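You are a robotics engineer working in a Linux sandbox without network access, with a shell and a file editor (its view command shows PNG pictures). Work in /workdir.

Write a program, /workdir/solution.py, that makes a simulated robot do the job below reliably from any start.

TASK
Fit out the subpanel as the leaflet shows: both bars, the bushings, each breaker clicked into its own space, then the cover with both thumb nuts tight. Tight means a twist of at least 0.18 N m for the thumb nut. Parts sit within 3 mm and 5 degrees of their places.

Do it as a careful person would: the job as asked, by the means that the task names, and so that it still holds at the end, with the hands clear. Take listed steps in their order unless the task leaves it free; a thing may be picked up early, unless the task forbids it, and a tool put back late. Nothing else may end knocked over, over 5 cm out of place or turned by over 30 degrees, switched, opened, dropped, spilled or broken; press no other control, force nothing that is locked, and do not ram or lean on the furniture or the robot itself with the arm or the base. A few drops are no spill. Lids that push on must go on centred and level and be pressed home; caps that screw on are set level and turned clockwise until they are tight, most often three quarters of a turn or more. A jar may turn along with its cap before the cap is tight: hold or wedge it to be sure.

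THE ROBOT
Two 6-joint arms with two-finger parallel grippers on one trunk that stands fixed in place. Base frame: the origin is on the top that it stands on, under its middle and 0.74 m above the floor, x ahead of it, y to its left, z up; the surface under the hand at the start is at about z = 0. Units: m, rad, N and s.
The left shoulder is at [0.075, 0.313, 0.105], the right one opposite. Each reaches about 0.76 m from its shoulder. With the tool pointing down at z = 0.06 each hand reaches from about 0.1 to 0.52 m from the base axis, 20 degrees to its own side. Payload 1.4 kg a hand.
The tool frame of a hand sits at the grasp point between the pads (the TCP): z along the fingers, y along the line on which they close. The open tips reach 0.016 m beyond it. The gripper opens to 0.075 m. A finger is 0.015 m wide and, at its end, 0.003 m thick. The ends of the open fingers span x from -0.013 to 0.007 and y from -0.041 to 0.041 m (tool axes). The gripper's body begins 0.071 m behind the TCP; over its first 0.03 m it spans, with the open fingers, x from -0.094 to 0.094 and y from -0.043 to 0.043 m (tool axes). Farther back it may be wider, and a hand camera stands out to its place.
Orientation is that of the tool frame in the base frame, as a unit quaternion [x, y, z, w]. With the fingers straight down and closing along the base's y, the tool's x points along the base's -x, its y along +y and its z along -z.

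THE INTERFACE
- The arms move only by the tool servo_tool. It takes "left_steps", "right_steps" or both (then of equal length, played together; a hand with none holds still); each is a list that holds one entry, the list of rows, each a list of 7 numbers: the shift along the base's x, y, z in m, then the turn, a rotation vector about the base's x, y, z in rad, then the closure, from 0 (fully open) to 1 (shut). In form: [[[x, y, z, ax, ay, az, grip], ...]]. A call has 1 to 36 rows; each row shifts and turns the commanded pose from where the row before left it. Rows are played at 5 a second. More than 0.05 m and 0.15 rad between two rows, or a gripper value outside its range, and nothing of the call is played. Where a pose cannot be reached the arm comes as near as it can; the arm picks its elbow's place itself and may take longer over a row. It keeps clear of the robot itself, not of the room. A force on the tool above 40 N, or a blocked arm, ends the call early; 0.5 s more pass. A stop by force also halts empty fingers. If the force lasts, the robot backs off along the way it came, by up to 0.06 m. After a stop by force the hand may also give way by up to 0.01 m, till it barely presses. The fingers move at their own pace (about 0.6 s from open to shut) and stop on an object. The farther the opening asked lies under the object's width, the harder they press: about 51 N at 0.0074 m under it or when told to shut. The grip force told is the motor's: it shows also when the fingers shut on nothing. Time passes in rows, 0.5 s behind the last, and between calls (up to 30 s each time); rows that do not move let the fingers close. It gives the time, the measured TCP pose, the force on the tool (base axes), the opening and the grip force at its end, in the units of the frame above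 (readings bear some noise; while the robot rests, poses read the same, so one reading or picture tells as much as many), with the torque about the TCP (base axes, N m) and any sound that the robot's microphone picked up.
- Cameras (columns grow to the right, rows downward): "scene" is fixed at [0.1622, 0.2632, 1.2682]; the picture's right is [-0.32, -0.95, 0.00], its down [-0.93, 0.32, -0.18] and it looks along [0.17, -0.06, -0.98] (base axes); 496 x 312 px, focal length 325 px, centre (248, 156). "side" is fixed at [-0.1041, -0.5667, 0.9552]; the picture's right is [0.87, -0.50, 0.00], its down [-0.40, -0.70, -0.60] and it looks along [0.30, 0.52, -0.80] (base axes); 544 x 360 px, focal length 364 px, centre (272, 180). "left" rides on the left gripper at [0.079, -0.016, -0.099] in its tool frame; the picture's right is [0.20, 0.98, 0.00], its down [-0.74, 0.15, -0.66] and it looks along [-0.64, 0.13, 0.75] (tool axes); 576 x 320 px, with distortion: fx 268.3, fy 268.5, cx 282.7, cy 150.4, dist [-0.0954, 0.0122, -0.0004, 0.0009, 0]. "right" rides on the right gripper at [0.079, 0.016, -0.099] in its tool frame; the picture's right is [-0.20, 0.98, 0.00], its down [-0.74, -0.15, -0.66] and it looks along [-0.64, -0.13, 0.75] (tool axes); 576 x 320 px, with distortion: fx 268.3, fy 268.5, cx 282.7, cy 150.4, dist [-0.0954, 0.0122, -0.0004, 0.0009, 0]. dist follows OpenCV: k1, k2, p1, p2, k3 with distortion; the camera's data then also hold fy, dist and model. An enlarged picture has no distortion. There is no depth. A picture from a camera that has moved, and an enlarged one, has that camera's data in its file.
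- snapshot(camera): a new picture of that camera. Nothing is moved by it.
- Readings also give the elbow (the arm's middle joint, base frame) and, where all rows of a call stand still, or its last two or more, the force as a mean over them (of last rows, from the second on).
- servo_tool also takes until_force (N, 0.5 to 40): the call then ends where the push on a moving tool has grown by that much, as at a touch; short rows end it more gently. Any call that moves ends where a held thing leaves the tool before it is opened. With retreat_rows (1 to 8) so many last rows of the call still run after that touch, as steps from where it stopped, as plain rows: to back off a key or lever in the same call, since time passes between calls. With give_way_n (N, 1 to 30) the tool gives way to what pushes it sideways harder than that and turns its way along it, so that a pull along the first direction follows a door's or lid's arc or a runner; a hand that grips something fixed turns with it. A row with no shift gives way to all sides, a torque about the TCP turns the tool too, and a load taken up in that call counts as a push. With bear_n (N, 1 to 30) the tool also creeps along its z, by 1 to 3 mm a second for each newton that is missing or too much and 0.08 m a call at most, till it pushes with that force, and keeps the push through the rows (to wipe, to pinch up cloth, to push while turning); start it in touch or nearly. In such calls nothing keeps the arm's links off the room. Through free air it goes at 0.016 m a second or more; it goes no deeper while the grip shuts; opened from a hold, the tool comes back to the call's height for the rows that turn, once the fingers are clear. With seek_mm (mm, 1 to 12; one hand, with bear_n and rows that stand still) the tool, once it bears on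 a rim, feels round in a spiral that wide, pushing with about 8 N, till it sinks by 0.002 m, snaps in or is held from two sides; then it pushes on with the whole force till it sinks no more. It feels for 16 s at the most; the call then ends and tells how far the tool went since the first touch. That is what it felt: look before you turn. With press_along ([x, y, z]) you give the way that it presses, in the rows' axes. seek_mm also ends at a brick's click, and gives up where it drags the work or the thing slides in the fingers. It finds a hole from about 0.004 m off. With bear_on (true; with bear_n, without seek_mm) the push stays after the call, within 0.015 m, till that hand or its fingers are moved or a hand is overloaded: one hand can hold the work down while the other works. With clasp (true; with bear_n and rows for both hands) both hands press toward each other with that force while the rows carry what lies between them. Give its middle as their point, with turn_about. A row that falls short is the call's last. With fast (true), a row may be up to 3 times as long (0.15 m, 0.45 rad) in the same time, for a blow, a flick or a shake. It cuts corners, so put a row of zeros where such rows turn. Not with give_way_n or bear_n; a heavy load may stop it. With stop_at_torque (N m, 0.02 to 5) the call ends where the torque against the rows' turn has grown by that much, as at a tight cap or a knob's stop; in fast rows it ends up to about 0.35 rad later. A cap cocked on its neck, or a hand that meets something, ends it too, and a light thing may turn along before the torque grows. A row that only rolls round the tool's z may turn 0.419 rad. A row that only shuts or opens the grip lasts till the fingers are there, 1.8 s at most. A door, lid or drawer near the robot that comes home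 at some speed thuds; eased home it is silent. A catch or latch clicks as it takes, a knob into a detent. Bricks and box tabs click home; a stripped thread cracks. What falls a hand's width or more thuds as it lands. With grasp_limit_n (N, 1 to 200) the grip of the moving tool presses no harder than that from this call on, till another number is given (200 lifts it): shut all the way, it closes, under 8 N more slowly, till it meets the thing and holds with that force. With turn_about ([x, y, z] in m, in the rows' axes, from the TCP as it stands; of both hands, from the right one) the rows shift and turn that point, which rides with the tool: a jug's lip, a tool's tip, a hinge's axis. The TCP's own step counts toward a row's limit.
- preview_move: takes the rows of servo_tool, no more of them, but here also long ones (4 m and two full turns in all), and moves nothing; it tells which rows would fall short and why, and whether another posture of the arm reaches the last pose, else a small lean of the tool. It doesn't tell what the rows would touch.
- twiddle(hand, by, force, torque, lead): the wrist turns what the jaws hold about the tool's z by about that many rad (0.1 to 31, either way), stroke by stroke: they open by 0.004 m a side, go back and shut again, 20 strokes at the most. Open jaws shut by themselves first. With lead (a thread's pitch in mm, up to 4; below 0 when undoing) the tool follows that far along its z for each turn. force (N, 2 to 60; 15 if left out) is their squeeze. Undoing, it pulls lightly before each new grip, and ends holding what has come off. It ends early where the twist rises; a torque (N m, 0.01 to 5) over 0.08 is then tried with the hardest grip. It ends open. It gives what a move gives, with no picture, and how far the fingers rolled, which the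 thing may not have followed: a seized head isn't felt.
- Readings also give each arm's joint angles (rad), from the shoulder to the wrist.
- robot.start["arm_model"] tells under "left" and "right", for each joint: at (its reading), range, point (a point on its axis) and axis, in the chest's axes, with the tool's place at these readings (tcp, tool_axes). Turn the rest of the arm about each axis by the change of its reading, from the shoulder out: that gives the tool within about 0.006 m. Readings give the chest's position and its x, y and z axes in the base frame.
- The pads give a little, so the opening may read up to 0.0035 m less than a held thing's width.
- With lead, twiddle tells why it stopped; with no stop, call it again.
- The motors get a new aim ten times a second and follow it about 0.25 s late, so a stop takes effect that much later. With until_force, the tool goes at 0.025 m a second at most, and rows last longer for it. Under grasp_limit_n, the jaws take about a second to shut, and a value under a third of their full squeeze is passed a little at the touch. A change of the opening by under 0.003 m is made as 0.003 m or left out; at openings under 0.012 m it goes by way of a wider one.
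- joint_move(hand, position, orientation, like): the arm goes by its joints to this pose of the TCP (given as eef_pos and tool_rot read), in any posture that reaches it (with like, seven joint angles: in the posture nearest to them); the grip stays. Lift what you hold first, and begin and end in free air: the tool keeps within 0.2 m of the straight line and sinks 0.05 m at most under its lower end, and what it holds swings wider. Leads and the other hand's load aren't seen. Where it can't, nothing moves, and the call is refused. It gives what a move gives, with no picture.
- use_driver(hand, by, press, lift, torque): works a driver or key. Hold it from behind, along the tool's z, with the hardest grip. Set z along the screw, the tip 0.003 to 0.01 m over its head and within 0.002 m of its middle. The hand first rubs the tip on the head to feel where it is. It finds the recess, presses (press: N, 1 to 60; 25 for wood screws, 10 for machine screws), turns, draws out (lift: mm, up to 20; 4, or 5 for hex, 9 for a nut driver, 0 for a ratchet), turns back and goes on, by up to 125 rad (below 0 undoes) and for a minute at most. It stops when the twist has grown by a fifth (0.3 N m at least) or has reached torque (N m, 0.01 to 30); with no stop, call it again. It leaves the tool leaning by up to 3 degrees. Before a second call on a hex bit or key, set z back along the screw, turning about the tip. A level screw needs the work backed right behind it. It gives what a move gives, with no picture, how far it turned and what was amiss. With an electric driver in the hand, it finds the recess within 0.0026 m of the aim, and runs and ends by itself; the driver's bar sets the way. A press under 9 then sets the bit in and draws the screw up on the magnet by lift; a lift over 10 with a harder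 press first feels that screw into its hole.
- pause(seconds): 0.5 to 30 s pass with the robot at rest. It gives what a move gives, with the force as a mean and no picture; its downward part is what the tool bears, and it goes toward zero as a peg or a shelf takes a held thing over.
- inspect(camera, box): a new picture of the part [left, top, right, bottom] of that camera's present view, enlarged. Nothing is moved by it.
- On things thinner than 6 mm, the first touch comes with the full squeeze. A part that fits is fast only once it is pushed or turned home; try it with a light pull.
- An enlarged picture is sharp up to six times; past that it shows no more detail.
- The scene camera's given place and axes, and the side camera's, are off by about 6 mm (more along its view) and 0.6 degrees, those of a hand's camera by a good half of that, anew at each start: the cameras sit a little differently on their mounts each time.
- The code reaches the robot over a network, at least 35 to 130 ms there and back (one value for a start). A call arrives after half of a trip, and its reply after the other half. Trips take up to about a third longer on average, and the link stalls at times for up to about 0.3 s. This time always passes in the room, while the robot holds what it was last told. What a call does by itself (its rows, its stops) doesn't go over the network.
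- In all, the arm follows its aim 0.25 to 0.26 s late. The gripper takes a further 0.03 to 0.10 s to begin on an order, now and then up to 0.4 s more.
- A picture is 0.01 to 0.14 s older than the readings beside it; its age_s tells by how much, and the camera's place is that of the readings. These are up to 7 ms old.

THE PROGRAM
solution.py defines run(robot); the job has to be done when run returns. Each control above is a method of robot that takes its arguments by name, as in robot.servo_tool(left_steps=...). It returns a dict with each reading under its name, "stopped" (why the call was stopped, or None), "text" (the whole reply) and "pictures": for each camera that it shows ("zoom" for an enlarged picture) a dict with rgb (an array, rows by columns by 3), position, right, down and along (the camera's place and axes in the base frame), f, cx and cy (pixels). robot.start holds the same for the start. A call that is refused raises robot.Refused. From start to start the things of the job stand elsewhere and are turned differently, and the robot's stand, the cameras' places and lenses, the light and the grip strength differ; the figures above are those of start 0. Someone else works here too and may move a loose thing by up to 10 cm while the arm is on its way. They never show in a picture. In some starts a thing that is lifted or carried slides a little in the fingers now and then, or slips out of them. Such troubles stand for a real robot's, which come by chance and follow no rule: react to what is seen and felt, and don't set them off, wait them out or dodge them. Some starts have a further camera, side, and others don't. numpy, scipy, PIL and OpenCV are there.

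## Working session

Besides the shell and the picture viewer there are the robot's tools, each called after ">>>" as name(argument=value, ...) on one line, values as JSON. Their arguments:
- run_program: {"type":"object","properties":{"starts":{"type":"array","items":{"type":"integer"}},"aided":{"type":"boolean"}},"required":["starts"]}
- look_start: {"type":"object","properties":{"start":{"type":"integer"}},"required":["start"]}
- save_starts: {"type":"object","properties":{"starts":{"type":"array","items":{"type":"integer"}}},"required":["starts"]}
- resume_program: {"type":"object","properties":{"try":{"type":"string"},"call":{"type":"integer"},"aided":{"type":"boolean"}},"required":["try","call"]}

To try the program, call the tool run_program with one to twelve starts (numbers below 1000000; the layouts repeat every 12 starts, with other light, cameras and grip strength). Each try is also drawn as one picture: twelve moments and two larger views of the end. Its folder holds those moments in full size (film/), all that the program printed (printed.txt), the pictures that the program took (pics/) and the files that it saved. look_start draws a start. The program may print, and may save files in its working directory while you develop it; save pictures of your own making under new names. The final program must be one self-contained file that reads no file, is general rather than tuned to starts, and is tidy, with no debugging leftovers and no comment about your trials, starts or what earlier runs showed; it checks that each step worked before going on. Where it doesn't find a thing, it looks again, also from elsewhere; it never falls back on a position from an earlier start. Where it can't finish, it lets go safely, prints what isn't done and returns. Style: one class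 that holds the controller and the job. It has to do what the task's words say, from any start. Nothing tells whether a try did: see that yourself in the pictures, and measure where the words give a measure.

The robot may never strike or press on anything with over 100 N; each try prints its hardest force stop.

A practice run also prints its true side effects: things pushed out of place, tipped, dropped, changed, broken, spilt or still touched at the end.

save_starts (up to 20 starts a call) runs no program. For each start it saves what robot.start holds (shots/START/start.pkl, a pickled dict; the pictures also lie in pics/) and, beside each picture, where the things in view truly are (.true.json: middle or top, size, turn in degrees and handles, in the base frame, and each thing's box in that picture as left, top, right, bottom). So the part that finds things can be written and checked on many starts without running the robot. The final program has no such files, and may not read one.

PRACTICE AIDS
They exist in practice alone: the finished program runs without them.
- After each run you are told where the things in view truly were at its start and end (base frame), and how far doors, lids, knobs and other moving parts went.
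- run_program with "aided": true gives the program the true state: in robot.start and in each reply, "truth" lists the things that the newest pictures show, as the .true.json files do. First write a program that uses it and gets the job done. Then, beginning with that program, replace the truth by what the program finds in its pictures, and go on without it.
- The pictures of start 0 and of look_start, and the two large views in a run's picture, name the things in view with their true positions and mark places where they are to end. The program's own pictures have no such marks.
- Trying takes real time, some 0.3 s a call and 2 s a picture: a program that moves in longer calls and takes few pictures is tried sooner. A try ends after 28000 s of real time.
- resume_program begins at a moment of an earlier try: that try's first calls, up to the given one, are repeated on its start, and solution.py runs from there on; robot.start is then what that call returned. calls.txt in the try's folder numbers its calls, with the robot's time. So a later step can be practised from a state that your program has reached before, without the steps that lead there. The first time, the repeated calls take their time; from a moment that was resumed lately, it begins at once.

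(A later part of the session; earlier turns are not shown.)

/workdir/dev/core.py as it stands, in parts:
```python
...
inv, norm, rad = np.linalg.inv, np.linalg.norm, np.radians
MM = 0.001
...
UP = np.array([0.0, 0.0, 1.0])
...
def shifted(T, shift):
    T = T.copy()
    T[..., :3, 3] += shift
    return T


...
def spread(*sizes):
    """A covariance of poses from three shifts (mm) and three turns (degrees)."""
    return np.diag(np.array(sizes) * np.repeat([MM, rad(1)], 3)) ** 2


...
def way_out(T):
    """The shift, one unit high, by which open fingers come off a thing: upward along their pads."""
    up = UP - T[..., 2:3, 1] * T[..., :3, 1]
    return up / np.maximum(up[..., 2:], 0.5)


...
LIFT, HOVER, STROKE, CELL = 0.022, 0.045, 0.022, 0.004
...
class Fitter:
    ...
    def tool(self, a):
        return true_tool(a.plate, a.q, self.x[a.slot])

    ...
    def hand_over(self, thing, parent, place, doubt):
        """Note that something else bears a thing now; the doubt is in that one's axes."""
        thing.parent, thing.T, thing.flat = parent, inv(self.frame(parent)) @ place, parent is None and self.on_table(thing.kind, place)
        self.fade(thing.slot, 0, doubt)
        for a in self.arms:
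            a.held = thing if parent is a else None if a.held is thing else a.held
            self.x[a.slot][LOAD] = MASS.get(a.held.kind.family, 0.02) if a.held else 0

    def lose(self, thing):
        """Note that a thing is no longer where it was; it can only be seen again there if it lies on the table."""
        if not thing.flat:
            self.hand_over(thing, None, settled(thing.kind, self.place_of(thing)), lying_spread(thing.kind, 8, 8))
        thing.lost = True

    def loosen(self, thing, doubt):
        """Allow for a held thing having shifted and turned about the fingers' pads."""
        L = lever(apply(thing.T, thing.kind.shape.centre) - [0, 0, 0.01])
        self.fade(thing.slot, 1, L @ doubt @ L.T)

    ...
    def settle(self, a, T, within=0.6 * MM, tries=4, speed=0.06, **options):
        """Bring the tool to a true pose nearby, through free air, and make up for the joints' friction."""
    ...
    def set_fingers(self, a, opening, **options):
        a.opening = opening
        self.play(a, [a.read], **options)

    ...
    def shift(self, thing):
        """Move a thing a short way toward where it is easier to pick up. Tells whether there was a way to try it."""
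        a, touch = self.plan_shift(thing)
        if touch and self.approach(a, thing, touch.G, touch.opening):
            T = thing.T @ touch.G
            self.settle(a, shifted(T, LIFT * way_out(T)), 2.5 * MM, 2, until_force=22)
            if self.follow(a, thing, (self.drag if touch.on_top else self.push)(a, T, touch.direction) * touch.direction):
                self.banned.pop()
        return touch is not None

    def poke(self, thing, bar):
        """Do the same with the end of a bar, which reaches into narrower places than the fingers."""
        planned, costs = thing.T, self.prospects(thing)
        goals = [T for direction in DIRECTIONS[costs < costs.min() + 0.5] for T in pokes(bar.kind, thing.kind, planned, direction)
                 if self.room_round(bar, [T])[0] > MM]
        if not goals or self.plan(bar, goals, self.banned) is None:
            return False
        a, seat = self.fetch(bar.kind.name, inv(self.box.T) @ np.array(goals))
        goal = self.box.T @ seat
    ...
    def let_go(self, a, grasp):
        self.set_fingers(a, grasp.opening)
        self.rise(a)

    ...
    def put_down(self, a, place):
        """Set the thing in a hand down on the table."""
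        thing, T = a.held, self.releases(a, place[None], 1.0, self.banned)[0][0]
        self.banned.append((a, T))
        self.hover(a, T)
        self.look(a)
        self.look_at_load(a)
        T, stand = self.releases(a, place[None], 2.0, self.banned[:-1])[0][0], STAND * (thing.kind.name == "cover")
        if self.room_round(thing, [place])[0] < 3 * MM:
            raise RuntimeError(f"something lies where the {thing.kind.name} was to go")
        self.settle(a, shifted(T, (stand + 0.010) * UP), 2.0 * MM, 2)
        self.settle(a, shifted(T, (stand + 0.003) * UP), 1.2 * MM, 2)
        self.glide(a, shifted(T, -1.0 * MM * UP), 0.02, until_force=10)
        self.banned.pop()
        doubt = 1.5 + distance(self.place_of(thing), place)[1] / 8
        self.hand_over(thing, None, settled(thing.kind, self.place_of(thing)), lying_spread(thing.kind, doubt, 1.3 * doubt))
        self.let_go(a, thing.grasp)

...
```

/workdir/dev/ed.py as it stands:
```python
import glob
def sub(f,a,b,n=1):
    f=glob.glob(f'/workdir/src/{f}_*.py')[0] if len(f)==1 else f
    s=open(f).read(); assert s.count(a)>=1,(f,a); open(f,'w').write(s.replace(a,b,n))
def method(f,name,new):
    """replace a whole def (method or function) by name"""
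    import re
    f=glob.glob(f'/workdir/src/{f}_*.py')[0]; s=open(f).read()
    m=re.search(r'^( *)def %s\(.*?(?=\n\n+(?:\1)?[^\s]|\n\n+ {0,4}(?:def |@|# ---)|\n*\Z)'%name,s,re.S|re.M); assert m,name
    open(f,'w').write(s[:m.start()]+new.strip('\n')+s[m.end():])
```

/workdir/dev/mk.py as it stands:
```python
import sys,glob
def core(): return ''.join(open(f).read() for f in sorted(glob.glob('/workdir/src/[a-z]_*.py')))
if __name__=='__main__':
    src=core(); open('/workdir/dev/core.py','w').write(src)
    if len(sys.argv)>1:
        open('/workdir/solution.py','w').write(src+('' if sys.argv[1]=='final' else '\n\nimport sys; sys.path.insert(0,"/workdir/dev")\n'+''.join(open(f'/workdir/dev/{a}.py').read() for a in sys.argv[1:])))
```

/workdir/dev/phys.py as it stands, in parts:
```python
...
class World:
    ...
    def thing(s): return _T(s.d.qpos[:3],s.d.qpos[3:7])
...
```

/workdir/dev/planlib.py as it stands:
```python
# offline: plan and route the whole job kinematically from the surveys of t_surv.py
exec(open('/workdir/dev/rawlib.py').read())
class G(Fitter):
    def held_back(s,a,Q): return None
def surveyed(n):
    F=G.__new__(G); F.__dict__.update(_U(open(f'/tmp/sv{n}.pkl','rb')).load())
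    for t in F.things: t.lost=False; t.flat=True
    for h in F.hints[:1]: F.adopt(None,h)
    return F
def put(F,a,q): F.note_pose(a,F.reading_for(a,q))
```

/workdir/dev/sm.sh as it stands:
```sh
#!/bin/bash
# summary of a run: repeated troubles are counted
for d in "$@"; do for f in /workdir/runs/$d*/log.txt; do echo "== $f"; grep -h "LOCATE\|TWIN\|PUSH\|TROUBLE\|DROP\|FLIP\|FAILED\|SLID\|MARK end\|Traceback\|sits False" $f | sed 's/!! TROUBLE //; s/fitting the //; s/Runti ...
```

View /workdir/v/a.png

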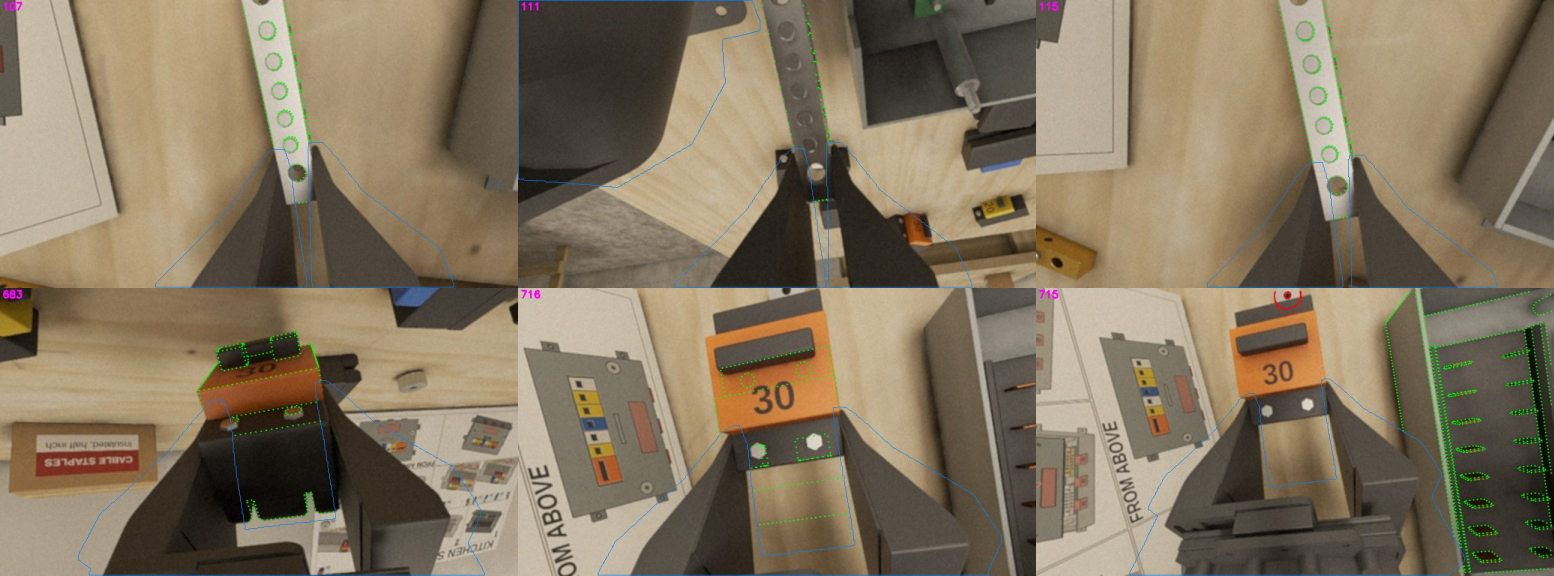

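```bash
cd /workdir/dev; export OMP_NUM_THREADS=1 OPENBLAS_NUM_THREADS=1; python3 - <<'E'
from ed import *
sub('h','''        self.settle(a, shifted(T, LIFT * way_out(T)), 2.5 * MM, 2, until_force=22)
        self.settle(a, shifted(T, 0.006 * way_out(T)), 1.5 * MM, 2, until_force=20)
        self.settle(a, T, 1.0 * MM, 2)
        self.set_fingers(a, 0.0)
        if not g.width - 0.005 < a.gap < g.opening - 0.004:
            if not thing.flat:
                self.lose(thing)
            self.let_go(a, g)
            raise RuntimeError(f"the fingers did not close on the {k.name}")
        self.hand_over(thing, a, self.tool(a) @ inv(g.G), spread(*[0.1] * 6))
        self.loosen(thing, spread(2.5, 0.3, 2.5, 1, 7, 1) if g.odd else spread(1.3, 0.2, 1.6, 0.5, 0.8, 0.5))
        thing.grasp = g
''','''        thing.lost = not thing.flat  # What lies askew has to be traced anew if this fails.
        self.settle(a, shifted(T, LIFT * way_out(T)), 2.5 * MM, 2, until_force=22)
        self.settle(a, shifted(T, 0.006 * way_out(T)), 1.5 * MM, 2, until_force=20)
        self.settle(a, T, 1.0 * MM, 2)
        self.set_fingers(a, 0.0)
        if not g.width - 0.005 < a.gap < g.opening - 0.004:
            self.let_go(a, g)
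            raise RuntimeError(f"the fingers did not close on the {k.name}")
        self.hand_over(thing, a, self.tool(a) @ inv(g.G), spread(*[0.1] * 6))
        self.loosen(thing, spread(2.5, 0.3, 2.5, 1, 7, 1) if g.odd else spread(1.3, 0.2, 1.6, 0.5, 0.8, 0.5))
        thing.grasp, thing.lost = g, False
''')
sub('h','''        self.settle(a, shifted(T, (stand + 0.010) * UP), 2.0 * MM, 2)
        self.settle(a, shifted(T, (stand + 0.003) * UP), 1.2 * MM, 2)
''','''        for height, within in [(0.018, 0.002)] if thing.grasp.odd else [(0.010, 0.002), (0.003, 0.0012)]:
            self.settle(a, shifted(T, (stand + height) * UP), within, 2)
''')
E
python3 mk.py; cat fs.sh; cat t_plan.py | head -40; (for n in 0 2 4 6 8 10; do python3 t_plan.py $n; done > /tmp/p0.txt 2>&1 &  for n in 1 3 5 7 9 11; do python3 t_plan.py $n; done > /tmp/p1.txt 2>&1; wait); cat /tmp/p0.txt /tmp/p1.txt | cut -c1-200 | tail -40
```

```text
grep "${1:-.}" /tmp/fish.txt | sed 's/nodrag !no_way_was_found_to_fe/NOWAY/g; s/!fingers_did_not_close/!miss/g; s/![a-z]*_hand_was_held_up:*/!held/g; s/![a-z]*_arm_finds_no_cle[a]*/!route/g; s/take/t/g; s/-0\.0/0/g; s/0\.0/0/g' | cut -c1-${W:-130}
exec(open('/workdir/dev/planlib.py').read())
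if __name__=='__main__':
  for st in map(int,sys.argv[1:]):
    F=surveyed(st); t1=time.time(); out=[]; tp=0; F.rng=np.random.default_rng(0); F.banned=[]
    for t in F.things: t.flat=True
    for a in F.arms: put(F,a,F.parking(a))
    def go(a,T,gap):
        b=F.other(a); put(F,b,F.parking(b)); a.gap=gap; q=F.over(a,T,HOVER,gap)
        try: F.route(a,q,gap)
        except RuntimeError as e: out.append('NOWAY')
        put(F,a,q); return F.leeway(a,F.nearest(a,T)[None],gap)[0]/MM
    for name,seats in steps():
        goals=[F.box.T@s for s in seats]; opts=F.at_hand(name)
        if not opts: out.append(name+' NONE'); continue
        s=''.join(w[:2] for w in name.split())+':'
        for _ in range(5):
            t=time.time(); cs=[c for c in(F.plan(th,goals) for th in opts) if c]; tp+=time.time()-t
            if not cs: s+='NOPLAN'+_f(F.place_of(opts[0])[:2,3]/MM,0); F.hand_over(opts[0],F.box,goals[0],spread(*[1]*6)); break
            c=min(cs,key=lambda c:c.cost); th=c.thing; opts=[th]; a=c.arm; g=c.grasp; lean=lambda T:'%.0f'%np.degrees(np.arccos(np.clip(-T[2,2],-1,1)))
            s+='%s%d%s(%s>%s)'%(a.name[0],g.axis,'*%.1f'%g.cost if g.odd else '',lean(th.T@g.pick),lean(c.place@g.G))
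            l=go(a,th.T@g.pick,g.opening); F.hand_over(th,a,F.tool(a)@inv(g.G),spread(*[1]*6)); th.grasp=g
            l=min(l,go(a,shifted(c.place,(F.held_short(th.kind,g) if c.final else 0)*UP)@g.G,g.width)); F.hand_over(th,F.box if c.final else None,c.place,spread(*[1]*6)); a.gap=g.opening
            if l<6: s+='*L%.0f'%l
            if c.final: break
        out.append(s)
    print(st,'plan %.0f all %.0f'%(tp,time.time()-t1),' '.join(o for o in out if '*' in o or 'NO' in o),flush=True)
0 plan 29 all 34 whbr:r2*1.4(16>16)r0(42>48)l0(18>18) blbr:r2*1.5(10>10)r0(30>60)l0(12>12) yebr:r0*3.6(16>11)r0(30>60)r0(18>18)
2 plan 35 all 41 neba:r1*1.9(12>2)r1(0>0) orbr:r2*1.6(40>40)r0(42>48)r0(0>0) blbr:r2*1.5(22>22)r0(42>48)r0(6>6) yebr:r2*1.4(36>36)r0(36>54)r0(6>6) yebr:r2*1.4(22>22)r0(30>60)r0(6>6)
4 plan 27 all 31 grba:r1*1.6(36>36)r1(10>10) bu:r0(15>15)*L4 yebr:r2*1.5(38>38)r0(42>48)r0(6>6) whbr:r2*1.4(42>42)r0(42>48)r0(6>6)
6 plan 23 all 28 bu:r0(15>15)*L5 orbr:r2*1.7(24>23)r0(48>42)r0(6>6) yebr:r2*1.4(35>35)r0(42>48)r0(0>0)
8 plan 33 all 37 neba:l1*1.8(46>46)l1(10>10) grba:l1*1.7(47>47)l1(0>0) orbr:l0(36>54)*L3l0(12>12) yebr:l2*1.5(1>0)l0(30>60)l0(6>6) yebr:l2*1.7(32>32)l0(30>60)l0(6>6)
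10 plan 24 all 28 grba:l1*2.1(41>40)r1(0>0) bu:r0(10>10)*L-3 bu:r1(10>10)*L3 whbr:r2*1.4(34>34)r0(42>48)r0(6>6) whbr:r2*1.5(15>15)r0(30>60)r0(6>6) nu:NOPLAN[106 -364]
1 plan 18 all 22 blbr:r0(30>60)*L-1l0(12>12) whbr:l2*1.5(14>14)l0(42>48)r0(18>18)
3 plan 42 all 47 yebr:l2*1.4(15>15)r0(30>60)l0(12>12) yebr:l2*1.7(1>1)l0(42>48)l0(0>0) whbr:l2*1.5(9>9)r0(42>48)l0(6>6)
5 plan 35 all 39 grba:l1*1.8(17>16)r1(10>10) yebr:r2*1.4(36>36)r0(42>48)r0(6>6) yebr:r2*1.4(37>37)r0(42>48)r0(6>6) whbr:r2*1.7(45>45)r0(42>48)r0(6>6)
7 plan 20 all 25 bu:r0(20>20)*L5 yebr:r2*1.4(19>19)r0(42>48)r0(6>6)
9 plan 32 all 37 grba:r1*1.7(32>31)r1(10>10) bu:r0(20>20)*L6 yebr:r2*1.4(13>13)r0(30>60)r0(6>6) whbr:r2*1.4(41>41)r0(42>48)r0(6>6)
11 plan 12 all 16 bu:l1(30>30)*L3 orbr:l2*1.4(31>31)l0(42>48)l0(6>6)
```

```bash
cd /workdir/dev; export OMP_NUM_THREADS=1 OPENBLAS_NUM_THREADS=1; diff -r ../src_057 ../src | head -90; cat planlib.py | head -30
```

```text
diff -r ../src_057/b_shapes.py ../src/b_shapes.py
217c217
< SLAB = shape([(block(-97, 97, -147, 147, 0, 20), "grey")], step=50, patch=50)
---
> SLAB = shape([(block(-95, 95, -145, 145, 0, RIM), "grey")], step=50, patch=50)
diff -r ../src_057/d_find.py ../src/d_find.py
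377,380c377
<     for keep, size, blur in ((300, 6, 4), (150, 5, 4), (80, 4, 3), (50, 3, 3), (0, 0, 0), (60, 2, 1.5), (30, 1.2, 1.5), (10, 0.7, 1.5), (1, 0.4, 1.5)):
<         if not keep:
<             T = np.concatenate([T, (T[:12, None] @ np.array(k.twins)).reshape(-1, 4, 4)]) if k.twins else T
<             continue
---
>     for keep, size, blur in ((300, 6, 4), (150, 5, 4), (90, 4, 3), (60, 3, 3), (40, 2, 1.5), (12, 1.2, 1.5), (99, 1.2, 1.5), (24, 0.6, 1.5)):
384,385c381,390
<         T = tries[rated.argmax(0), np.arange(len(T))][np.argsort(-rated.max(0))[:keep]]
<     return NS(kind=k, T=T[0], score=rated.max())
---
>         T, rated = tries[rated.argmax(0), np.arange(len(T))], rated.max(0)
>         marks = apply(T, centre + k.radius * np.eye(3))
>         outdone = ((norm(marks - marks[:, None], axis=3).max(2) < 0.25 * k.radius) & (rated > rated[:, None])).any(1)
>         best = np.argsort(outdone - rated)[:keep]
>         T, rated = T[best], rated[best]
>         if keep == 12:
>             T = (T[:, None] @ np.array([np.eye(4), *k.twins])).reshape(-1, 4, 4)
>     fits = [[fit(v, k.shape, each, spread(*[1.5] * 6), (3, 2), shapes) for v in views] for each in T]
>     rated += [4 * sum((f.match - 0.5) * f.count for f in row) / (50 + sum(f.count for f in row)) for row in fits]
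>     return NS(kind=k, T=T[rated.argmax()], score=rated.max())
diff -r ../src_057/g_move.py ../src/g_move.py
26a27
>         To a hand outside the box, that counts as solid.
43a45,47
>         if self.box is not None:
>             outside = (np.abs(apply(inv(self.box.T), frames[6][:, :3, 3])[:, :2]) > (0.105, 0.15)).any(1)
>             own = np.minimum(own, np.where(outside, clearance([(SLAB, self.box.T, 0)], points, needs, most), most))
358,359c362,366
<             picks = [NS(G=g.pick, opening=g.opening) for g in every]
<             strains = self.strain(a, thing, [place], picks, slack=slack, banned=self.banned, tight=not (thing.flat or slack > 3))[0]
---
>             strain = partial(self.strain, a, thing, [place], banned=self.banned, tight=not (thing.flat or slack > 3))
>             strains = strain([NS(G=g.pick, opening=g.opening) for g in every], slack=slack)[0]
>             free = np.flatnonzero(np.isfinite(strains) & (ways is odd_grasps))
>             closed = strain([NS(G=every[i].pick, opening=every[i].width) for i in free], slack=slack + 1)[0]
>             strains[free[np.isinf(closed)]] = np.inf
diff -r ../src_057/h_job.py ../src/h_job.py
241a242
>         thing.lost = not thing.flat  # What lies askew has to be traced anew if this fails.
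247,248d247
<             if not thing.flat:
<                 self.lose(thing)
253c252
<         thing.grasp = g
---
>         thing.grasp, thing.lost = g, False
315,316c314,315
<         self.settle(a, shifted(T, (stand + 0.010) * UP), 2.0 * MM, 2)
<         self.settle(a, shifted(T, (stand + 0.003) * UP), 1.2 * MM, 2)
---
>         for height, within in [(0.018, 0.002)] if thing.grasp.odd else [(0.010, 0.002), (0.003, 0.0012)]:
>             self.settle(a, shifted(T, (stand + height) * UP), within, 2)
424,425c423,424
<     def sits(self, a, thing):
<         """See whether a thing that was let go sits in its seat."""
---
>     def sits(self, a, thing, depth=0.0):
>         """See whether a thing that was let go sits in its seat, or a nut at least some mm down its post."""
431c430
<             shift[2], angles[2] = shift[2] - np.clip(shift[2], -THREAD, 0), 0
---
>             shift[2], angles[2] = max(shift[2] + depth, 0), 0
433a433,439
>     def sits_on_second_look(self, thing, depth=0.0):
>         """See the same from another side and more closely. None if the thing does not show there."""
>         self.fade(thing.slot, 1, spread(1.5, 1.5, 1.5, 2, 2, 2))
>         for v in self.look_over(self.place_of(thing)[:3, 3]):
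>             if self.observe(self.picture(v.source, self.corners_of(thing, 0.02)), thing).seen:
>                 return self.sits(v.source, thing, depth)
> 
477,480c483,484
<             self.fade(thing.slot, 1, spread(1.5, 1.5, 1.5, 2, 2, 2))
<             views = self.look_over(self.place_of(thing)[:3, 3])
<             seen = views and self.observe(self.picture(views[0].source, self.corners_of(thing, 0.02)), thing).seen
<             if not (seen and self.sits(views[0].source, thing)):
---
>             done = self.sits_on_second_look(thing)
>             if not done:
482c486
<                 if not seen:
---
>                 if done is None:
530c534
# offline: plan and route the whole job kinematically from the surveys of t_surv.py
exec(open('/workdir/dev/rawlib.py').read())
class G(Fitter):
    def held_back(s,a,Q): return None
def surveyed(n):
    F=G.__new__(G); F.__dict__.update(_U(open(f'/tmp/sv{n}.pkl','rb')).load())
    for t in F.things: t.lost=False; t.flat=True
    for h in F.hints[:1]: F.adopt(None,h)
    return F
def put(F,a,q): F.note_pose(a,F.reading_for(a,q))
```

```bash
cd /workdir/dev; export OMP_NUM_THREADS=1 OPENBLAS_NUM_THREADS=1; cp core.py /tmp/core_new.py; cat ../src_057/[a-z]_*.py > core.py; (python3 t_plan.py 0 2 4 > /tmp/p0.txt 2>&1 &  python3 t_plan.py 1 3 5 > /tmp/p1.txt 2>&1; wait); cp /tmp/core_new.py core.py; cat /tmp/p0.txt /tmp/p1.txt | cut -c1-200; cd ../runs; for d in 057*; do echo $d $(grep -c "TAKE" $d/log.txt) odd $(grep -c "TAKE.*odd" $d/log.txt); done; grep -h "TAKE.*odd" 057*/log.txt | head -30 | cut -c1-100
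```

```text
0 plan 33 all 38 whbr:r2*1.4(30>30)r0(42>48)l0(18>18) blbr:r2*1.4(6>6)r0(30>60)l0(12>12) yebr:l2*2.3(7>3)r0(30>60)l0(12>12)
2 plan 27 all 33 neba:r1*1.9(12>2)r1(0>0) orbr:r2*1.6(40>40)r0(42>48)r0(0>0) blbr:r2*1.5(22>22)r0(42>48)r0(6>6) yebr:r2*1.4(36>36)r0(36>54)r0(6>6) yebr:r2*1.4(22>22)r0(30>60)r0(6>6)
4 plan 20 all 24 grba:r1*1.6(36>36)r1(10>10) bu:r0(15>15)*L4 yebr:r2*1.5(38>38)r0(42>48)r0(6>6) whbr:r2*1.4(42>42)r0(42>48)r0(6>6)
1 plan 14 all 18 blbr:r0(30>60)*L-1l0(12>12) whbr:l2*1.4(17>17)l0(42>48)r0(18>18)
3 plan 36 all 40 yebr:l2*1.4(18>18)r0(30>60)l0(12>12) yebr:l2*1.8(4>4)l0(42>48)l0(0>0) whbr:l2*1.4(9>9)r0(42>48)l0(6>6)
5 plan 27 all 32 grba:l1*1.8(17>16)r1(10>10) yebr:r2*1.4(36>36)r0(42>48)r0(6>6) yebr:r2*1.4(37>37)r0(42>48)r0(6>6) whbr:r2*1.7(45>45)r0(42>48)r0(6>6)
057_start300 33 odd 8
057_start301 33 odd 5
057_start304 43 odd 4
057_start305 40 odd 5
057_start308 33 odd 4
057_start310 45 odd 6
  91   193 TAKE neutral bar left axis 1 odd lean 6 [552 353 18]
  95   201 TAKE neutral bar left axis 1 odd lean 6 [554 353 1]
 150   261 TAKE ground bar left axis 1 odd lean 11 [593 421 0]
 462   684 TAKE white breaker right axis 2 odd lean 17 [474 -293 12]
 537   801 TAKE blue breaker right axis 2 odd lean 6 [104 20 12]
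 676  1006 TAKE yellow breaker right axis 2 odd lean 9 [389 44 12]
 695  1037 TAKE yellow breaker left axis 2 odd lean 3 [389 45 12]
 724  1078 TAKE yellow breaker left axis 2 odd lean 23 [390 45 12]
 411   563 TAKE yellow breaker right axis 2 odd lean 31 [348 126 37]
 416   594 TAKE yellow breaker right axis 2 odd lean 36 [348 126 40]
 446   636 TAKE yellow breaker left axis 2 odd lean 23 [349 125 36]
 449   652 TAKE yellow breaker left axis 2 odd lean 14 [349 125 39]
 787  1092 TAKE white breaker left axis 2 odd lean 15 [492 89 12]
 149   235 TAKE ground bar right axis 1 odd lean 33 [573 0 -0]
 842  1110 TAKE yellow breaker right axis 2 odd lean 28 [381 -682 12]
 939  1227 TAKE yellow breaker right axis 2 odd lean 41 [137 -833 12]
1038  1342 TAKE white breaker right axis 2 odd lean 40 [310 -848 12]
  95   162 TAKE ground bar left axis 1 odd lean 40 [553 68 -0]
 389   508 TAKE orange breaker right axis 2 odd lean 36 [404 -594 25]
 702   882 TAKE yellow breaker right axis 2 odd lean 34 [344 -693 12]
 773   968 TAKE yellow breaker right axis 2 odd lean 33 [153 -859 12]
 846  1051 TAKE white breaker right axis 2 odd lean 43 [540 -760 12]
  62   128 TAKE neutral bar left axis 1 odd lean 47 [521 791 -0]
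 134   248 TAKE ground bar left axis 1 odd lean 47 [571 694 -0]
 626   877 TAKE yellow breaker left axis 2 odd lean 1 [424 143 12]
 710   991 TAKE yellow breaker left axis 2 odd lean 9 [477 382 12]
 302   569 TAKE neutral bar right axis 1 odd lean 25 [564 -587 18]
 306   583 TAKE neutral bar right axis 1 odd lean 27 [565 -588 2]
 364   646 TAKE ground bar left axis 1 odd lean 39 [575 -36 -0]
 868  1256 TAKE white breaker right axis 2 odd lean 7 [92 -590 12]
```

```bash
cd /workdir/dev; export OMP_NUM_THREADS=1 OPENBLAS_NUM_THREADS=1; tail -32 fish.py | cut -c1-220; wc -l /tmp/fish.txt; cut -c1-100 /tmp/fish.txt | head -5
```

```text
def setup(layout,step,T,seed=0):
    F=Sim.__new__(Sim); F.__dict__.update(_U(open(f'/tmp/sv{layout}.pkl','rb')).load()); F.rng=np.random.default_rng(seed); F.luck=np.random.default_rng(seed); F.story=[]; F.t0=time.process_time(); F.active=None; F.worst
    F.x[:]=0
    for t in F.things: t.flat=True
    for a in F.arms: a.base=a.plate; a.astray=False; a.q=None; F.note_pose(a,forward(a.plate,F.parking(a)))
    F.box.T=pose(F.box.T[:3,3]*[1,1,0]); S=steps(); k=KINDS[S[step][0]]
    for n,seats in S[:step+1]:
        t=next((t for t in F.loose() if t.kind.name==n),None) or F.adopt(None,NS(kind=KINDS[n],T=np.eye(4))); t.lost=False; t.seat=seats[0]; F.hand_over(t,F.box,F.box.T@seats[0],spread(*[1]*6))
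    F.it=t; F.hand_over(t,None,F.box.T@T,spread(*[1]*6)); F.w=World(scene(step,F.box.T),k,F.box.T@T); F.w.teleport(pose([0,0,1]),OPEN); F.w.run(0.3); F.seen(); F.seats=S[step][1]
    return F
def fish(F,tries=8):
    for n in range(tries):
        try:
            if n: F.recover(); F.seen()
            a,seat=F.fetch(F.it.kind.name,F.seats); return n
        except TimeoutError: break
        except RuntimeError as e:
            F.say('!'+str(e).replace('the ','').replace(F.it.kind.name,'')[:22].strip().replace(' ','_'))
            if len(F.story)>3 and len(set(F.story[-4::2]))==1 and 'no_way' in F.story[-1] and 'no_way' in F.story[-3]: break
LIM=int(os.environ.get('LIM',60))
BR=[i for i in range(240) if 5<=i%20<19]; BU=[i for i in range(240) if 2<=i%20<5]; BA=[i for i in range(240) if i%20<2]
falls=pickle.load(open('/workdir/dev/falls.pkl','rb'))
def table_case(i):
    rng=np.random.default_rng(i); step=[0,2,3,13,13,4,1,7][i%8]; k=KINDS[steps()[step][0]]; F=setup([0,2,5,8,11,4,1][i%7],step,mm(z=3000),i); sp,_=F.free_spots(F.it); sp=sp[norm(sp-F.box.T[:3,3],axis=1)<0.4]
    return step,inv(F.box.T)@shifted(rz(rng.uniform(0,360))@k.rests[rng.integers(1,len(k.rests))],sp[rng.integers(len(sp))]+MM*UP)
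def one(i):
    step,T=falls[i] if i<1000 else table_case(i); F=setup([0,2,5,8,11,4,1][i%7],step,T,i); t=time.process_time(); F.w.peak=0; r=fish(F); k=F.it.kind
    return r,'%3d L%d %s%d %s up%s %s F%.0f %.0fs: '%(i,[0,2,5,8,11,4,1][i%7],_short(k),step,_f(apply(T,k.shape.centre)/MM,0),_f(T[2,:3]),'FAIL' if r is None else r,F.w.peak,time.process_time()-t)+' '.join(F.story)
if sys.argv[0].endswith('fish.py'):
    from multiprocessing import Pool
    ids=eval(sys.argv[1]); R=Pool(2).map(one,ids,1); open('/tmp/fish.txt','w').write('\n'.join(l for r,l in R)+'\n')
    print('failed',sum(r is None for r,l in R),'of',len(R),'retries',sum(r or 0 for r,l in R),[i for i,(r,l) in zip(ids,R) if r is None])
24 /tmp/fish.txt
1000 L1 neba0 [-175 -20 10] up[0.0 0.0 -1.0] FAIL F12 60s: take1 >[100] take1 take1 >[00-1] take1 >[
1001 L0 bu2 [12 -240 14] up[0.0 0.0 -1.0] FAIL F27 26s: take1 !fingers_did_not_close take1 !fingers_
1002 L2 bu3 [-126 280 17] up[1.0 0.0 0.0] 0 F11 6s: take1 >[001] take0
1003 L5 nu13 [20 -300 8] up[0.0 0.0 -1.0] 0 F11 13s: take1 >[00-1] take1 >[010] take1 >[001] take1
1004 L8 nu13 [-137 -220 14] up[0.0 1.0 0.0] 0 F11 4s: take1 >[001] take1
```

```bash
cd /workdir/dev; export OMP_NUM_THREADS=1 OPENBLAS_NUM_THREADS=1; grep -n "troubled" fish.py | head -3; sed -i 's/F.x\[:\]=0$/F.x[:]=0; F.troubled=True/' fish.py; timeout 560 python3 fish.py "list(range(0,40))"; sh fs.sh FAIL
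```

```text
failed 3 of 40 retries 2 [20, 21, 22]
 20 L1 neba0 [-75 18 12] up[0 0 1.0] FAIL F11 65s: drag drag
 21 L0 grba1 [-78 -96 12] up[0 0 1.0] FAIL F9 82s: drag drag
 22 L2 bu2 [-77 50 16] up[0 0 1.0] FAIL F22 70s: t0o/2.3 t0o/3.0 !held t0o/3.5 !miss !no_way_was_found_to_fe t0o/2.3 t0o/2.2
```

```bash
cd /workdir/dev; python3 mk.py harness full sab; cp -r ../src ../src_058
```

```text
(no output)
```

>>> run_program(starts=[312,314,315,318,322,323], aided=true)

```text
start 312: the program ran to its end; ended at 1582 s after 1069 calls; force stops 0; side effects: none; picture: runs/058_start312/film.png
truly, at the start (base frame, m): neutral bar middle [0.49, 0.297, 0.008], turned -96.0 degrees; ground bar middle [0.596, 0.421, 0.008], turned -112.0 degrees; cable bushing middle [0.636, 0.502, 0.013], turned 3.0 degrees; cable bushing middle [0.408, 0.335, 0.013], turned 31.0 degrees; cable bushing middle [0.435, 0.181, 0.013], turned -93.0 degrees; subpanel cover middle [0.355, 0.546, 0.021], turned -97.0 degrees; orange double breaker middle [0.419, -0.171, 0.025], turned -139.0 degrees; yellow breaker middle [0.207, -0.182, 0.012], turned 104.0 degrees; white breaker middle [0.496, 0.021, 0.012], turned 27.0 degrees; blue breaker middle [0.128, 0.049, 0.012], turned -124.0 degrees; yellow breaker middle [0.274, -0.424, 0.012], turned 107.0 degrees; yellow breaker middle [0.427, 0.043, 0.012], turned 178.0 degrees; white breaker middle [0.51, -0.285, 0.012], turned -170.0 degrees; thumb nut middle [0.098, -0.182, 0.008], turned 163.0 degrees; thumb nut middle [0.502, -0.064, 0.008], turned 101.0 degrees; cable staple carton middle [0.67, -0.35, 0.035], turned -99.0 degrees
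truly, at the end (base frame, m): neutral bar middle [0.244, 0.208, 0.034], turned -90.0 degrees; ground bar middle [0.244, 0.093, 0.034], turned 90.0 degrees; cable bushing middle [0.201, 0.08, 0.049], turned -90.0 degrees; cable bushing middle [0.202, 0.22, 0.049], turned -90.0 degrees; cable bushing middle [0.202, 0.15, 0.049], turned -90.0 degrees; subpanel cover middle [0.296, 0.15, 0.073], turned -90.0 degrees; orange double breaker middle [0.321, 0.226, 0.047], turned -90.0 degrees; yellow breaker middle [0.321, 0.188, 0.047], turned -90.0 degrees; white breaker middle [0.321, 0.061, 0.047], turned -90.0 degrees; blue breaker middle [0.321, 0.137, 0.047], turned -90.0 degrees; yellow breaker middle [0.321, 0.112, 0.047], turned -90.0 degrees; yellow breaker middle [0.321, 0.087, 0.047], turned -90.0 degrees; white breaker middle [0.321, 0.163, 0.047], turned -90.0 degrees; thumb nut middle [0.26, 0.024, 0.072], turned -112.0 degrees; thumb nut middle [0.26, 0.276, 0.072], turned -5.0 degrees
The subpanel is fitted out.

start 314: the program ran to its end; ended at 1360 s after 989 calls; force stops 0; side effects: none; picture: runs/058_start314/film.png
truly, at the start (base frame, m): neutral bar middle [0.574, -0.076, 0.008], turned 90.0 degrees; ground bar middle [0.454, -0.141, 0.008], turned 82.0 degrees; cable bushing middle [0.433, -0.017, 0.013], turned 13.0 degrees; cable bushing middle [0.461, 0.051, 0.013], turned 51.0 degrees; cable bushing middle [0.411, -0.304, 0.013], turned 63.0 degrees; subpanel cover middle [0.285, 0.045, 0.023], turned -90.0 degrees; orange double breaker middle [0.44, -0.727, 0.025], turned 85.0 degrees; yellow breaker middle [0.254, -0.728, 0.012], turned -168.0 degrees; white breaker middle [0.156, -0.631, 0.012],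 turned -7.0 degrees; blue breaker middle [0.088, -0.795, 0.012], turned 29.0 degrees; yellow breaker middle [0.421, -0.581, 0.012], turned 178.0 degrees; yellow breaker middle [0.417, -0.447, 0.012], turned 137.0 degrees; white breaker middle [0.316, -0.561, 0.012], turned -104.0 degrees; thumb nut middle [0.202, -0.523, 0.008], turned 73.0 degrees; thumb nut middle [0.311, -0.484, 0.008], turned -76.0 degrees
truly, at the end (base frame, m): neutral bar middle [0.195, -0.242, 0.034], turned 90.0 degrees; ground bar middle [0.194, -0.359, 0.034], turned -90.0 degrees; cable bushing middle [0.152, -0.3, 0.049], turned 90.0 degrees; cable bushing middle [0.152, -0.37, 0.049], turned 90.0 degrees; cable bushing middle [0.152, -0.23, 0.049], turned 90.0 degrees; subpanel cover middle [0.246, -0.301, 0.073], turned -90.0 degrees; orange double breaker middle [0.271, -0.224, 0.047], turned -90.0 degrees; yellow breaker middle [0.271, -0.338, 0.047], turned -90.0 degrees; white breaker middle [0.271, -0.287, 0.047], turned -90.0 degrees; blue breaker middle [0.271, -0.313, 0.047], turned -90.0 degrees; yellow breaker middle [0.271, -0.363, 0.047], turned -90.0 degrees; yellow breaker middle [0.271, -0.262, 0.047], turned -90.0 degrees; white breaker middle [0.271, -0.389, 0.047], turned -90.0 degrees; thumb nut middle [0.21, -0.174, 0.072], turned -151.0 degrees; thumb nut middle [0.21, -0.426, 0.072], turned -45.0 degrees
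The subpanel is fitted out.

start 315: the program ran to its end; ended at 1506 s after 1018 calls; force stops 0; side effects: none; picture: runs/058_start315/film.png
truly, at the start (base frame, m): neutral bar middle [0.534, 0.368, 0.008], turned 103.0 degrees; ground bar middle [0.537, 0.525, 0.008], turned 130.0 degrees; cable bushing middle [0.317, 0.323, 0.013], turned -128.0 degrees; cable bushing middle [0.455, 0.23, 0.013], turned 176.0 degrees; cable bushing middle [0.519, 0.181, 0.013], turned -113.0 degrees; subpanel cover middle [0.295, 0.536, 0.023], turned -134.0 degrees; orange double breaker middle [0.355, -0.218, 0.025], turned 88.0 degrees; yellow breaker middle [0.129, 0.07, 0.012], turned -168.0 degrees; white breaker middle [0.428, 0.035, 0.012], turned 55.0 degrees; blue breaker middle [0.46, -0.089, 0.012], turned 91.0 degrees; yellow breaker middle [0.214, -0.349, 0.012], turned 161.0 degrees; yellow breaker middle [0.429, 0.138, 0.012], turned -124.0 degrees; white breaker middle [0.125, -0.105, 0.012], turned 156.0 degrees; thumb nut middle [0.452, -0.219, 0.008], turned 157.0 degrees; thumb nut middle [0.284, -0.087, 0.008], turned -52.0 degrees; cable staple carton middle [0.67, -0.35, 0.035], turned -99.0 degrees
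truly, at the end (base frame, m): neutral bar middle [0.245, 0.209, 0.034], turned -90.0 degrees; ground bar middle [0.244, 0.093, 0.034], turned 90.0 degrees; cable bushing middle [0.202, 0.08, 0.049], turned 90.0 degrees; cable bushing middle [0.202, 0.22, 0.049], turned 90.0 degrees; cable bushing middle [0.202, 0.15, 0.049], turned -90.0 degrees; subpanel cover middle [0.296, 0.15, 0.073], turned -90.0 degrees; orange double breaker middle [0.321, 0.226, 0.047], turned -90.0 degrees; yellow breaker middle [0.321, 0.112, 0.047], turned -90.0 degrees; white breaker middle [0.321, 0.061, 0.047], turned -90.0 degrees; blue breaker middle [0.321, 0.137, 0.047], turned -90.0 degrees; yellow breaker middle [0.321, 0.188, 0.047], turned -90.0 degrees; yellow breaker middle [0.321, 0.087, 0.047], turned -90.0 degrees; white breaker middle [0.321, 0.163, 0.047], turned -90.0 degrees; thumb nut middle [0.26, 0.024, 0.072], turned -176.0 degrees; thumb nut middle [0.26, 0.276, 0.072], turned 67.0 degrees
The subpanel is fitted out.

start 318: the program ran to its end; ended at 1365 s after 966 calls; force stops 0; side effects: none; picture: runs/058_start318/film.png
truly, at the start (base frame, m): neutral bar middle [0.502, 0.138, 0.008], turned 57.0 degrees; ground bar middle [0.463, -0.038, 0.008], turned 64.0 degrees; cable bushing middle [0.476, -0.119, 0.013], turned 19.0 degrees; cable bushing middle [0.366, -0.263, 0.013], turned 85.0 degrees; cable bushing middle [0.226, -0.515, 0.013], turned -162.0 degrees; subpanel cover middle [0.293, 0.085, 0.023], turned -79.0 degrees; orange double breaker middle [0.417, -0.632, 0.025], turned 132.0 degrees; yellow breaker middle [0.302, -0.532, 0.012], turned 93.0 degrees; white breaker middle [0.1, -0.556, 0.012], turned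 120.0 degrees; blue breaker middle [0.175, -0.733, 0.012], turned -163.0 degrees; yellow breaker middle [0.301, -0.715, 0.012], turned -174.0 degrees; yellow breaker middle [0.441, -0.284, 0.012], turned -57.0 degrees; white breaker middle [0.425, -0.464, 0.012], turned 102.0 degrees; thumb nut middle [0.495, -0.644, 0.008], turned -115.0 degrees; thumb nut middle [0.404, -0.751, 0.008], turned 138.0 degrees
truly, at the end (base frame, m): neutral bar middle [0.195, -0.243, 0.034], turned -90.0 degrees; ground bar middle [0.195, -0.358, 0.034], turned -90.0 degrees; cable bushing middle [0.152, -0.37, 0.049], turned -90.0 degrees; cable bushing middle [0.152, -0.3, 0.049], turned 90.0 degrees; cable bushing middle [0.152, -0.23, 0.049], turned 90.0 degrees; subpanel cover middle [0.245, -0.301, 0.073], turned -90.0 degrees; orange double breaker middle [0.271, -0.224, 0.047], turned -90.0 degrees; yellow breaker middle [0.271, -0.338, 0.047], turned -90.0 degrees; white breaker middle [0.271, -0.287, 0.047], turned -90.0 degrees; blue breaker middle [0.271, -0.313, 0.047], turned -90.0 degrees; yellow breaker middle [0.271, -0.363, 0.047], turned -90.0 degrees; yellow breaker middle [0.271, -0.262, 0.047], turned -90.0 degrees; white breaker middle [0.271, -0.389, 0.047], turned -90.0 degrees; thumb nut middle [0.21, -0.174, 0.072], turned -168.0 degrees; thumb nut middle [0.21, -0.426, 0.072], turned -46.0 degrees
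The subpanel is fitted out.

start 322: the program ran to its end; ended at 1619 s after 1207 calls; force stops 0; side effects: none; picture: runs/058_start322/film.png
truly, at the start (base frame, m): neutral bar middle [0.352, 0.245, 0.008], turned 142.0 degrees; ground bar middle [0.574, -0.039, 0.008], turned -7.0 degrees; cable bushing middle [0.511, 0.014, 0.013], turned 105.0 degrees; cable bushing middle [0.42, -0.367, 0.013], turned -109.0 degrees; cable bushing middle [0.449, -0.287, 0.013], turned 121.0 degrees; subpanel cover middle [0.235, 0.011, 0.02], turned -167.0 degrees; orange double breaker middle [0.212, -0.808, 0.025], turned -131.0 degrees; yellow breaker middle [0.292, -0.503, 0.012], turned 175.0 degrees; white breaker middle [0.396, -0.644, 0.012], turned 84.0 degrees; blue breaker middle [0.296, -0.595, 0.012], turned 98.0 degrees; yellow breaker middle [0.355, -0.799, 0.012], turned -64.0 degrees; yellow breaker middle [0.117, -0.697, 0.012], turned 175.0 degrees; white breaker middle [0.099, -0.557, 0.012], turned -104.0 degrees; thumb nut middle [0.123, -0.373, 0.008], turned 149.0 degrees; thumb nut middle [0.43, -0.487, 0.008], turned 102.0 degrees
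truly, at the end (base frame, m): neutral bar middle [0.193, -0.241, 0.034], turned -90.0 degrees; ground bar middle [0.195, -0.359, 0.034], turned 90.0 degrees; cable bushing middle [0.152, -0.3, 0.049], turned 90.0 degrees; cable bushing middle [0.152, -0.23, 0.049], turned -90.0 degrees; cable bushing middle [0.152, -0.37, 0.049], turned -90.0 degrees; subpanel cover middle [0.245, -0.301, 0.073], turned -90.0 degrees; orange double breaker middle [0.271, -0.224, 0.047], turned -90.0 degrees; yellow breaker middle [0.271, -0.363, 0.047], turned -90.0 degrees; white breaker middle [0.271, -0.287, 0.047], turned -90.0 degrees; blue breaker middle [0.271, -0.313, 0.047], turned -90.0 degrees; yellow breaker middle [0.271, -0.262, 0.047], turned -90.0 degrees; yellow breaker middle [0.271, -0.338, 0.047], turned -90.0 degrees; white breaker middle [0.271, -0.389, 0.047], turned -90.0 degrees; thumb nut middle [0.21, -0.426, 0.072], turned -146.0 degrees; thumb nut middle [0.21, -0.174, 0.072], turned -75.0 degrees
The subpanel is fitted out.

start 323: the program ran to its end; ended at 1317 s after 953 calls; force stops 0; side effects: none; picture: runs/058_start323/film.png
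truly, at the start (base frame, m): neutral bar middle [0.453, 0.635, 0.008], turned 100.0 degrees; ground bar middle [0.522, 0.712, 0.008], turned 67.0 degrees; cable bushing middle [0.436, 0.326, 0.013], turned -112.0 degrees; cable bushing middle [0.559, 0.577, 0.013], turned 2.0 degrees; cable bushing middle [0.446, 0.527, 0.013], turned -49.0 degrees; subpanel cover middle [0.225, 0.568, 0.023], turned -110.0 degrees; orange double breaker middle [0.425, 0.145, 0.025], turned -32.0 degrees; yellow breaker middle [0.045, -0.129, 0.012], turned -172.0 degrees; white breaker middle [0.246, -0.153, 0.012], turned 9.0 degrees; blue breaker middle [0.31, -0.193, 0.012], turned -82.0 degrees; yellow breaker middle [0.193, -0.366, 0.012], turned 71.0 degrees; yellow breaker middle [0.464, -0.079, 0.012], turned 60.0 degrees; white breaker middle [0.367, -0.356, 0.012], turned 171.0 degrees; thumb nut middle [0.307, -0.08, 0.008], turned 75.0 degrees; thumb nut middle [0.441, 0.031, 0.008], turned 74.0 degrees; cable staple carton middle [0.62, -0.3, 0.035], turned -99.0 degrees
truly, at the end (base frame, m): neutral bar middle [0.194, 0.257, 0.034], turned 90.0 degrees; ground bar middle [0.194, 0.141, 0.034], turned -90.0 degrees; cable bushing middle [0.151, 0.27, 0.049], turned -90.0 degrees; cable bushing middle [0.151, 0.13, 0.049], turned -90.0 degrees; cable bushing middle [0.152, 0.2, 0.049], turned 90.0 degrees; subpanel cover middle [0.244, 0.2, 0.073], turned -90.0 degrees; orange double breaker middle [0.271, 0.276, 0.047], turned -90.0 degrees; yellow breaker middle [0.271, 0.238, 0.047], turned -90.0 degrees; white breaker middle [0.271, 0.213, 0.047], turned -90.0 degrees; blue breaker middle [0.271, 0.187, 0.047], turned -90.0 degrees; yellow breaker middle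 [0.271, 0.162, 0.047], turned -90.0 degrees; yellow breaker middle [0.271, 0.137, 0.047], turned -90.0 degrees; white breaker middle [0.271, 0.111, 0.047], turned -90.0 degrees; thumb nut middle [0.21, 0.326, 0.072], turned 33.0 degrees; thumb nut middle [0.21, 0.074, 0.072], turned 21.0 degrees
The subpanel is fitted out.
```

```bash
cd /workdir/dev; N=14 W=135 ./sm.sh 058
```

```text
== /workdir/runs/058_start312/log.txt
 330   460 orange breaker ('the orange breaker is not where it was')
1069  1582 end real 1690 cpu 139 pics 352 rss 837
== /workdir/runs/058_start314/log.txt
 989  1360 end real 1563 cpu 142 pics 331 rss 793
== /workdir/runs/058_start315/log.txt
1018  1506 end real 1669 cpu 167 pics 352 rss 793
== /workdir/runs/058_start318/log.txt
 249   352 orange breaker ('the orange breaker is not where it was')
 966  1365 end real 1490 cpu 113 pics 335 rss 793
== /workdir/runs/058_start322/log.txt
 311   477 DROP bushing [183 -385 144] box [246 -301] stopped in row 11 (r of 14
 311   477 bushing ('the right arm was held up on its way: stopped in row 11 (right hand): the held thing left the tool; the commanded 
 328   497   LOCATE bushing score 5.48 [43 -128 12] up [0.0 -1.0 -0.1] true-err [2 -1 2] tilt 90 cpu 6
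 340   526   SLID [0.4 13.9 -0.5][34.8 -1.1 1.8]
 340   526 bushing ('the bushing sits otherwise in the fingers')
 353   537   SLID [-2.9 0.4 -9.0][0.6 2.7 -0.3]
 367   558 bushing ('the fingers did not close on the bushing')
 554   765 DROP white breaker [93 -560 81] box [247 -302] stopped in row 5 (ri of 16
 554   765 white breaker ('the right arm was held up on its way: stopped in row 5 (right hand): the held thing left the tool; the comma
 722   971 DROP yellow breaker [153 -687 137] box [247 -302] stopped in row 5 (ri of 19
 722   971 yellow breaker ('the right arm was held up on its way: stopped in row 5 (right hand): the held thing left the tool; the comm
 801  1054 yellow breaker ('the fingers did not close on the yellow breaker')
1207  1619 end real 1888 cpu 178 pics 417 rss 793
== /workdir/runs/058_start323/log.txt
 953  1316 end real 1420 cpu 92 pics 310 rss 837
```

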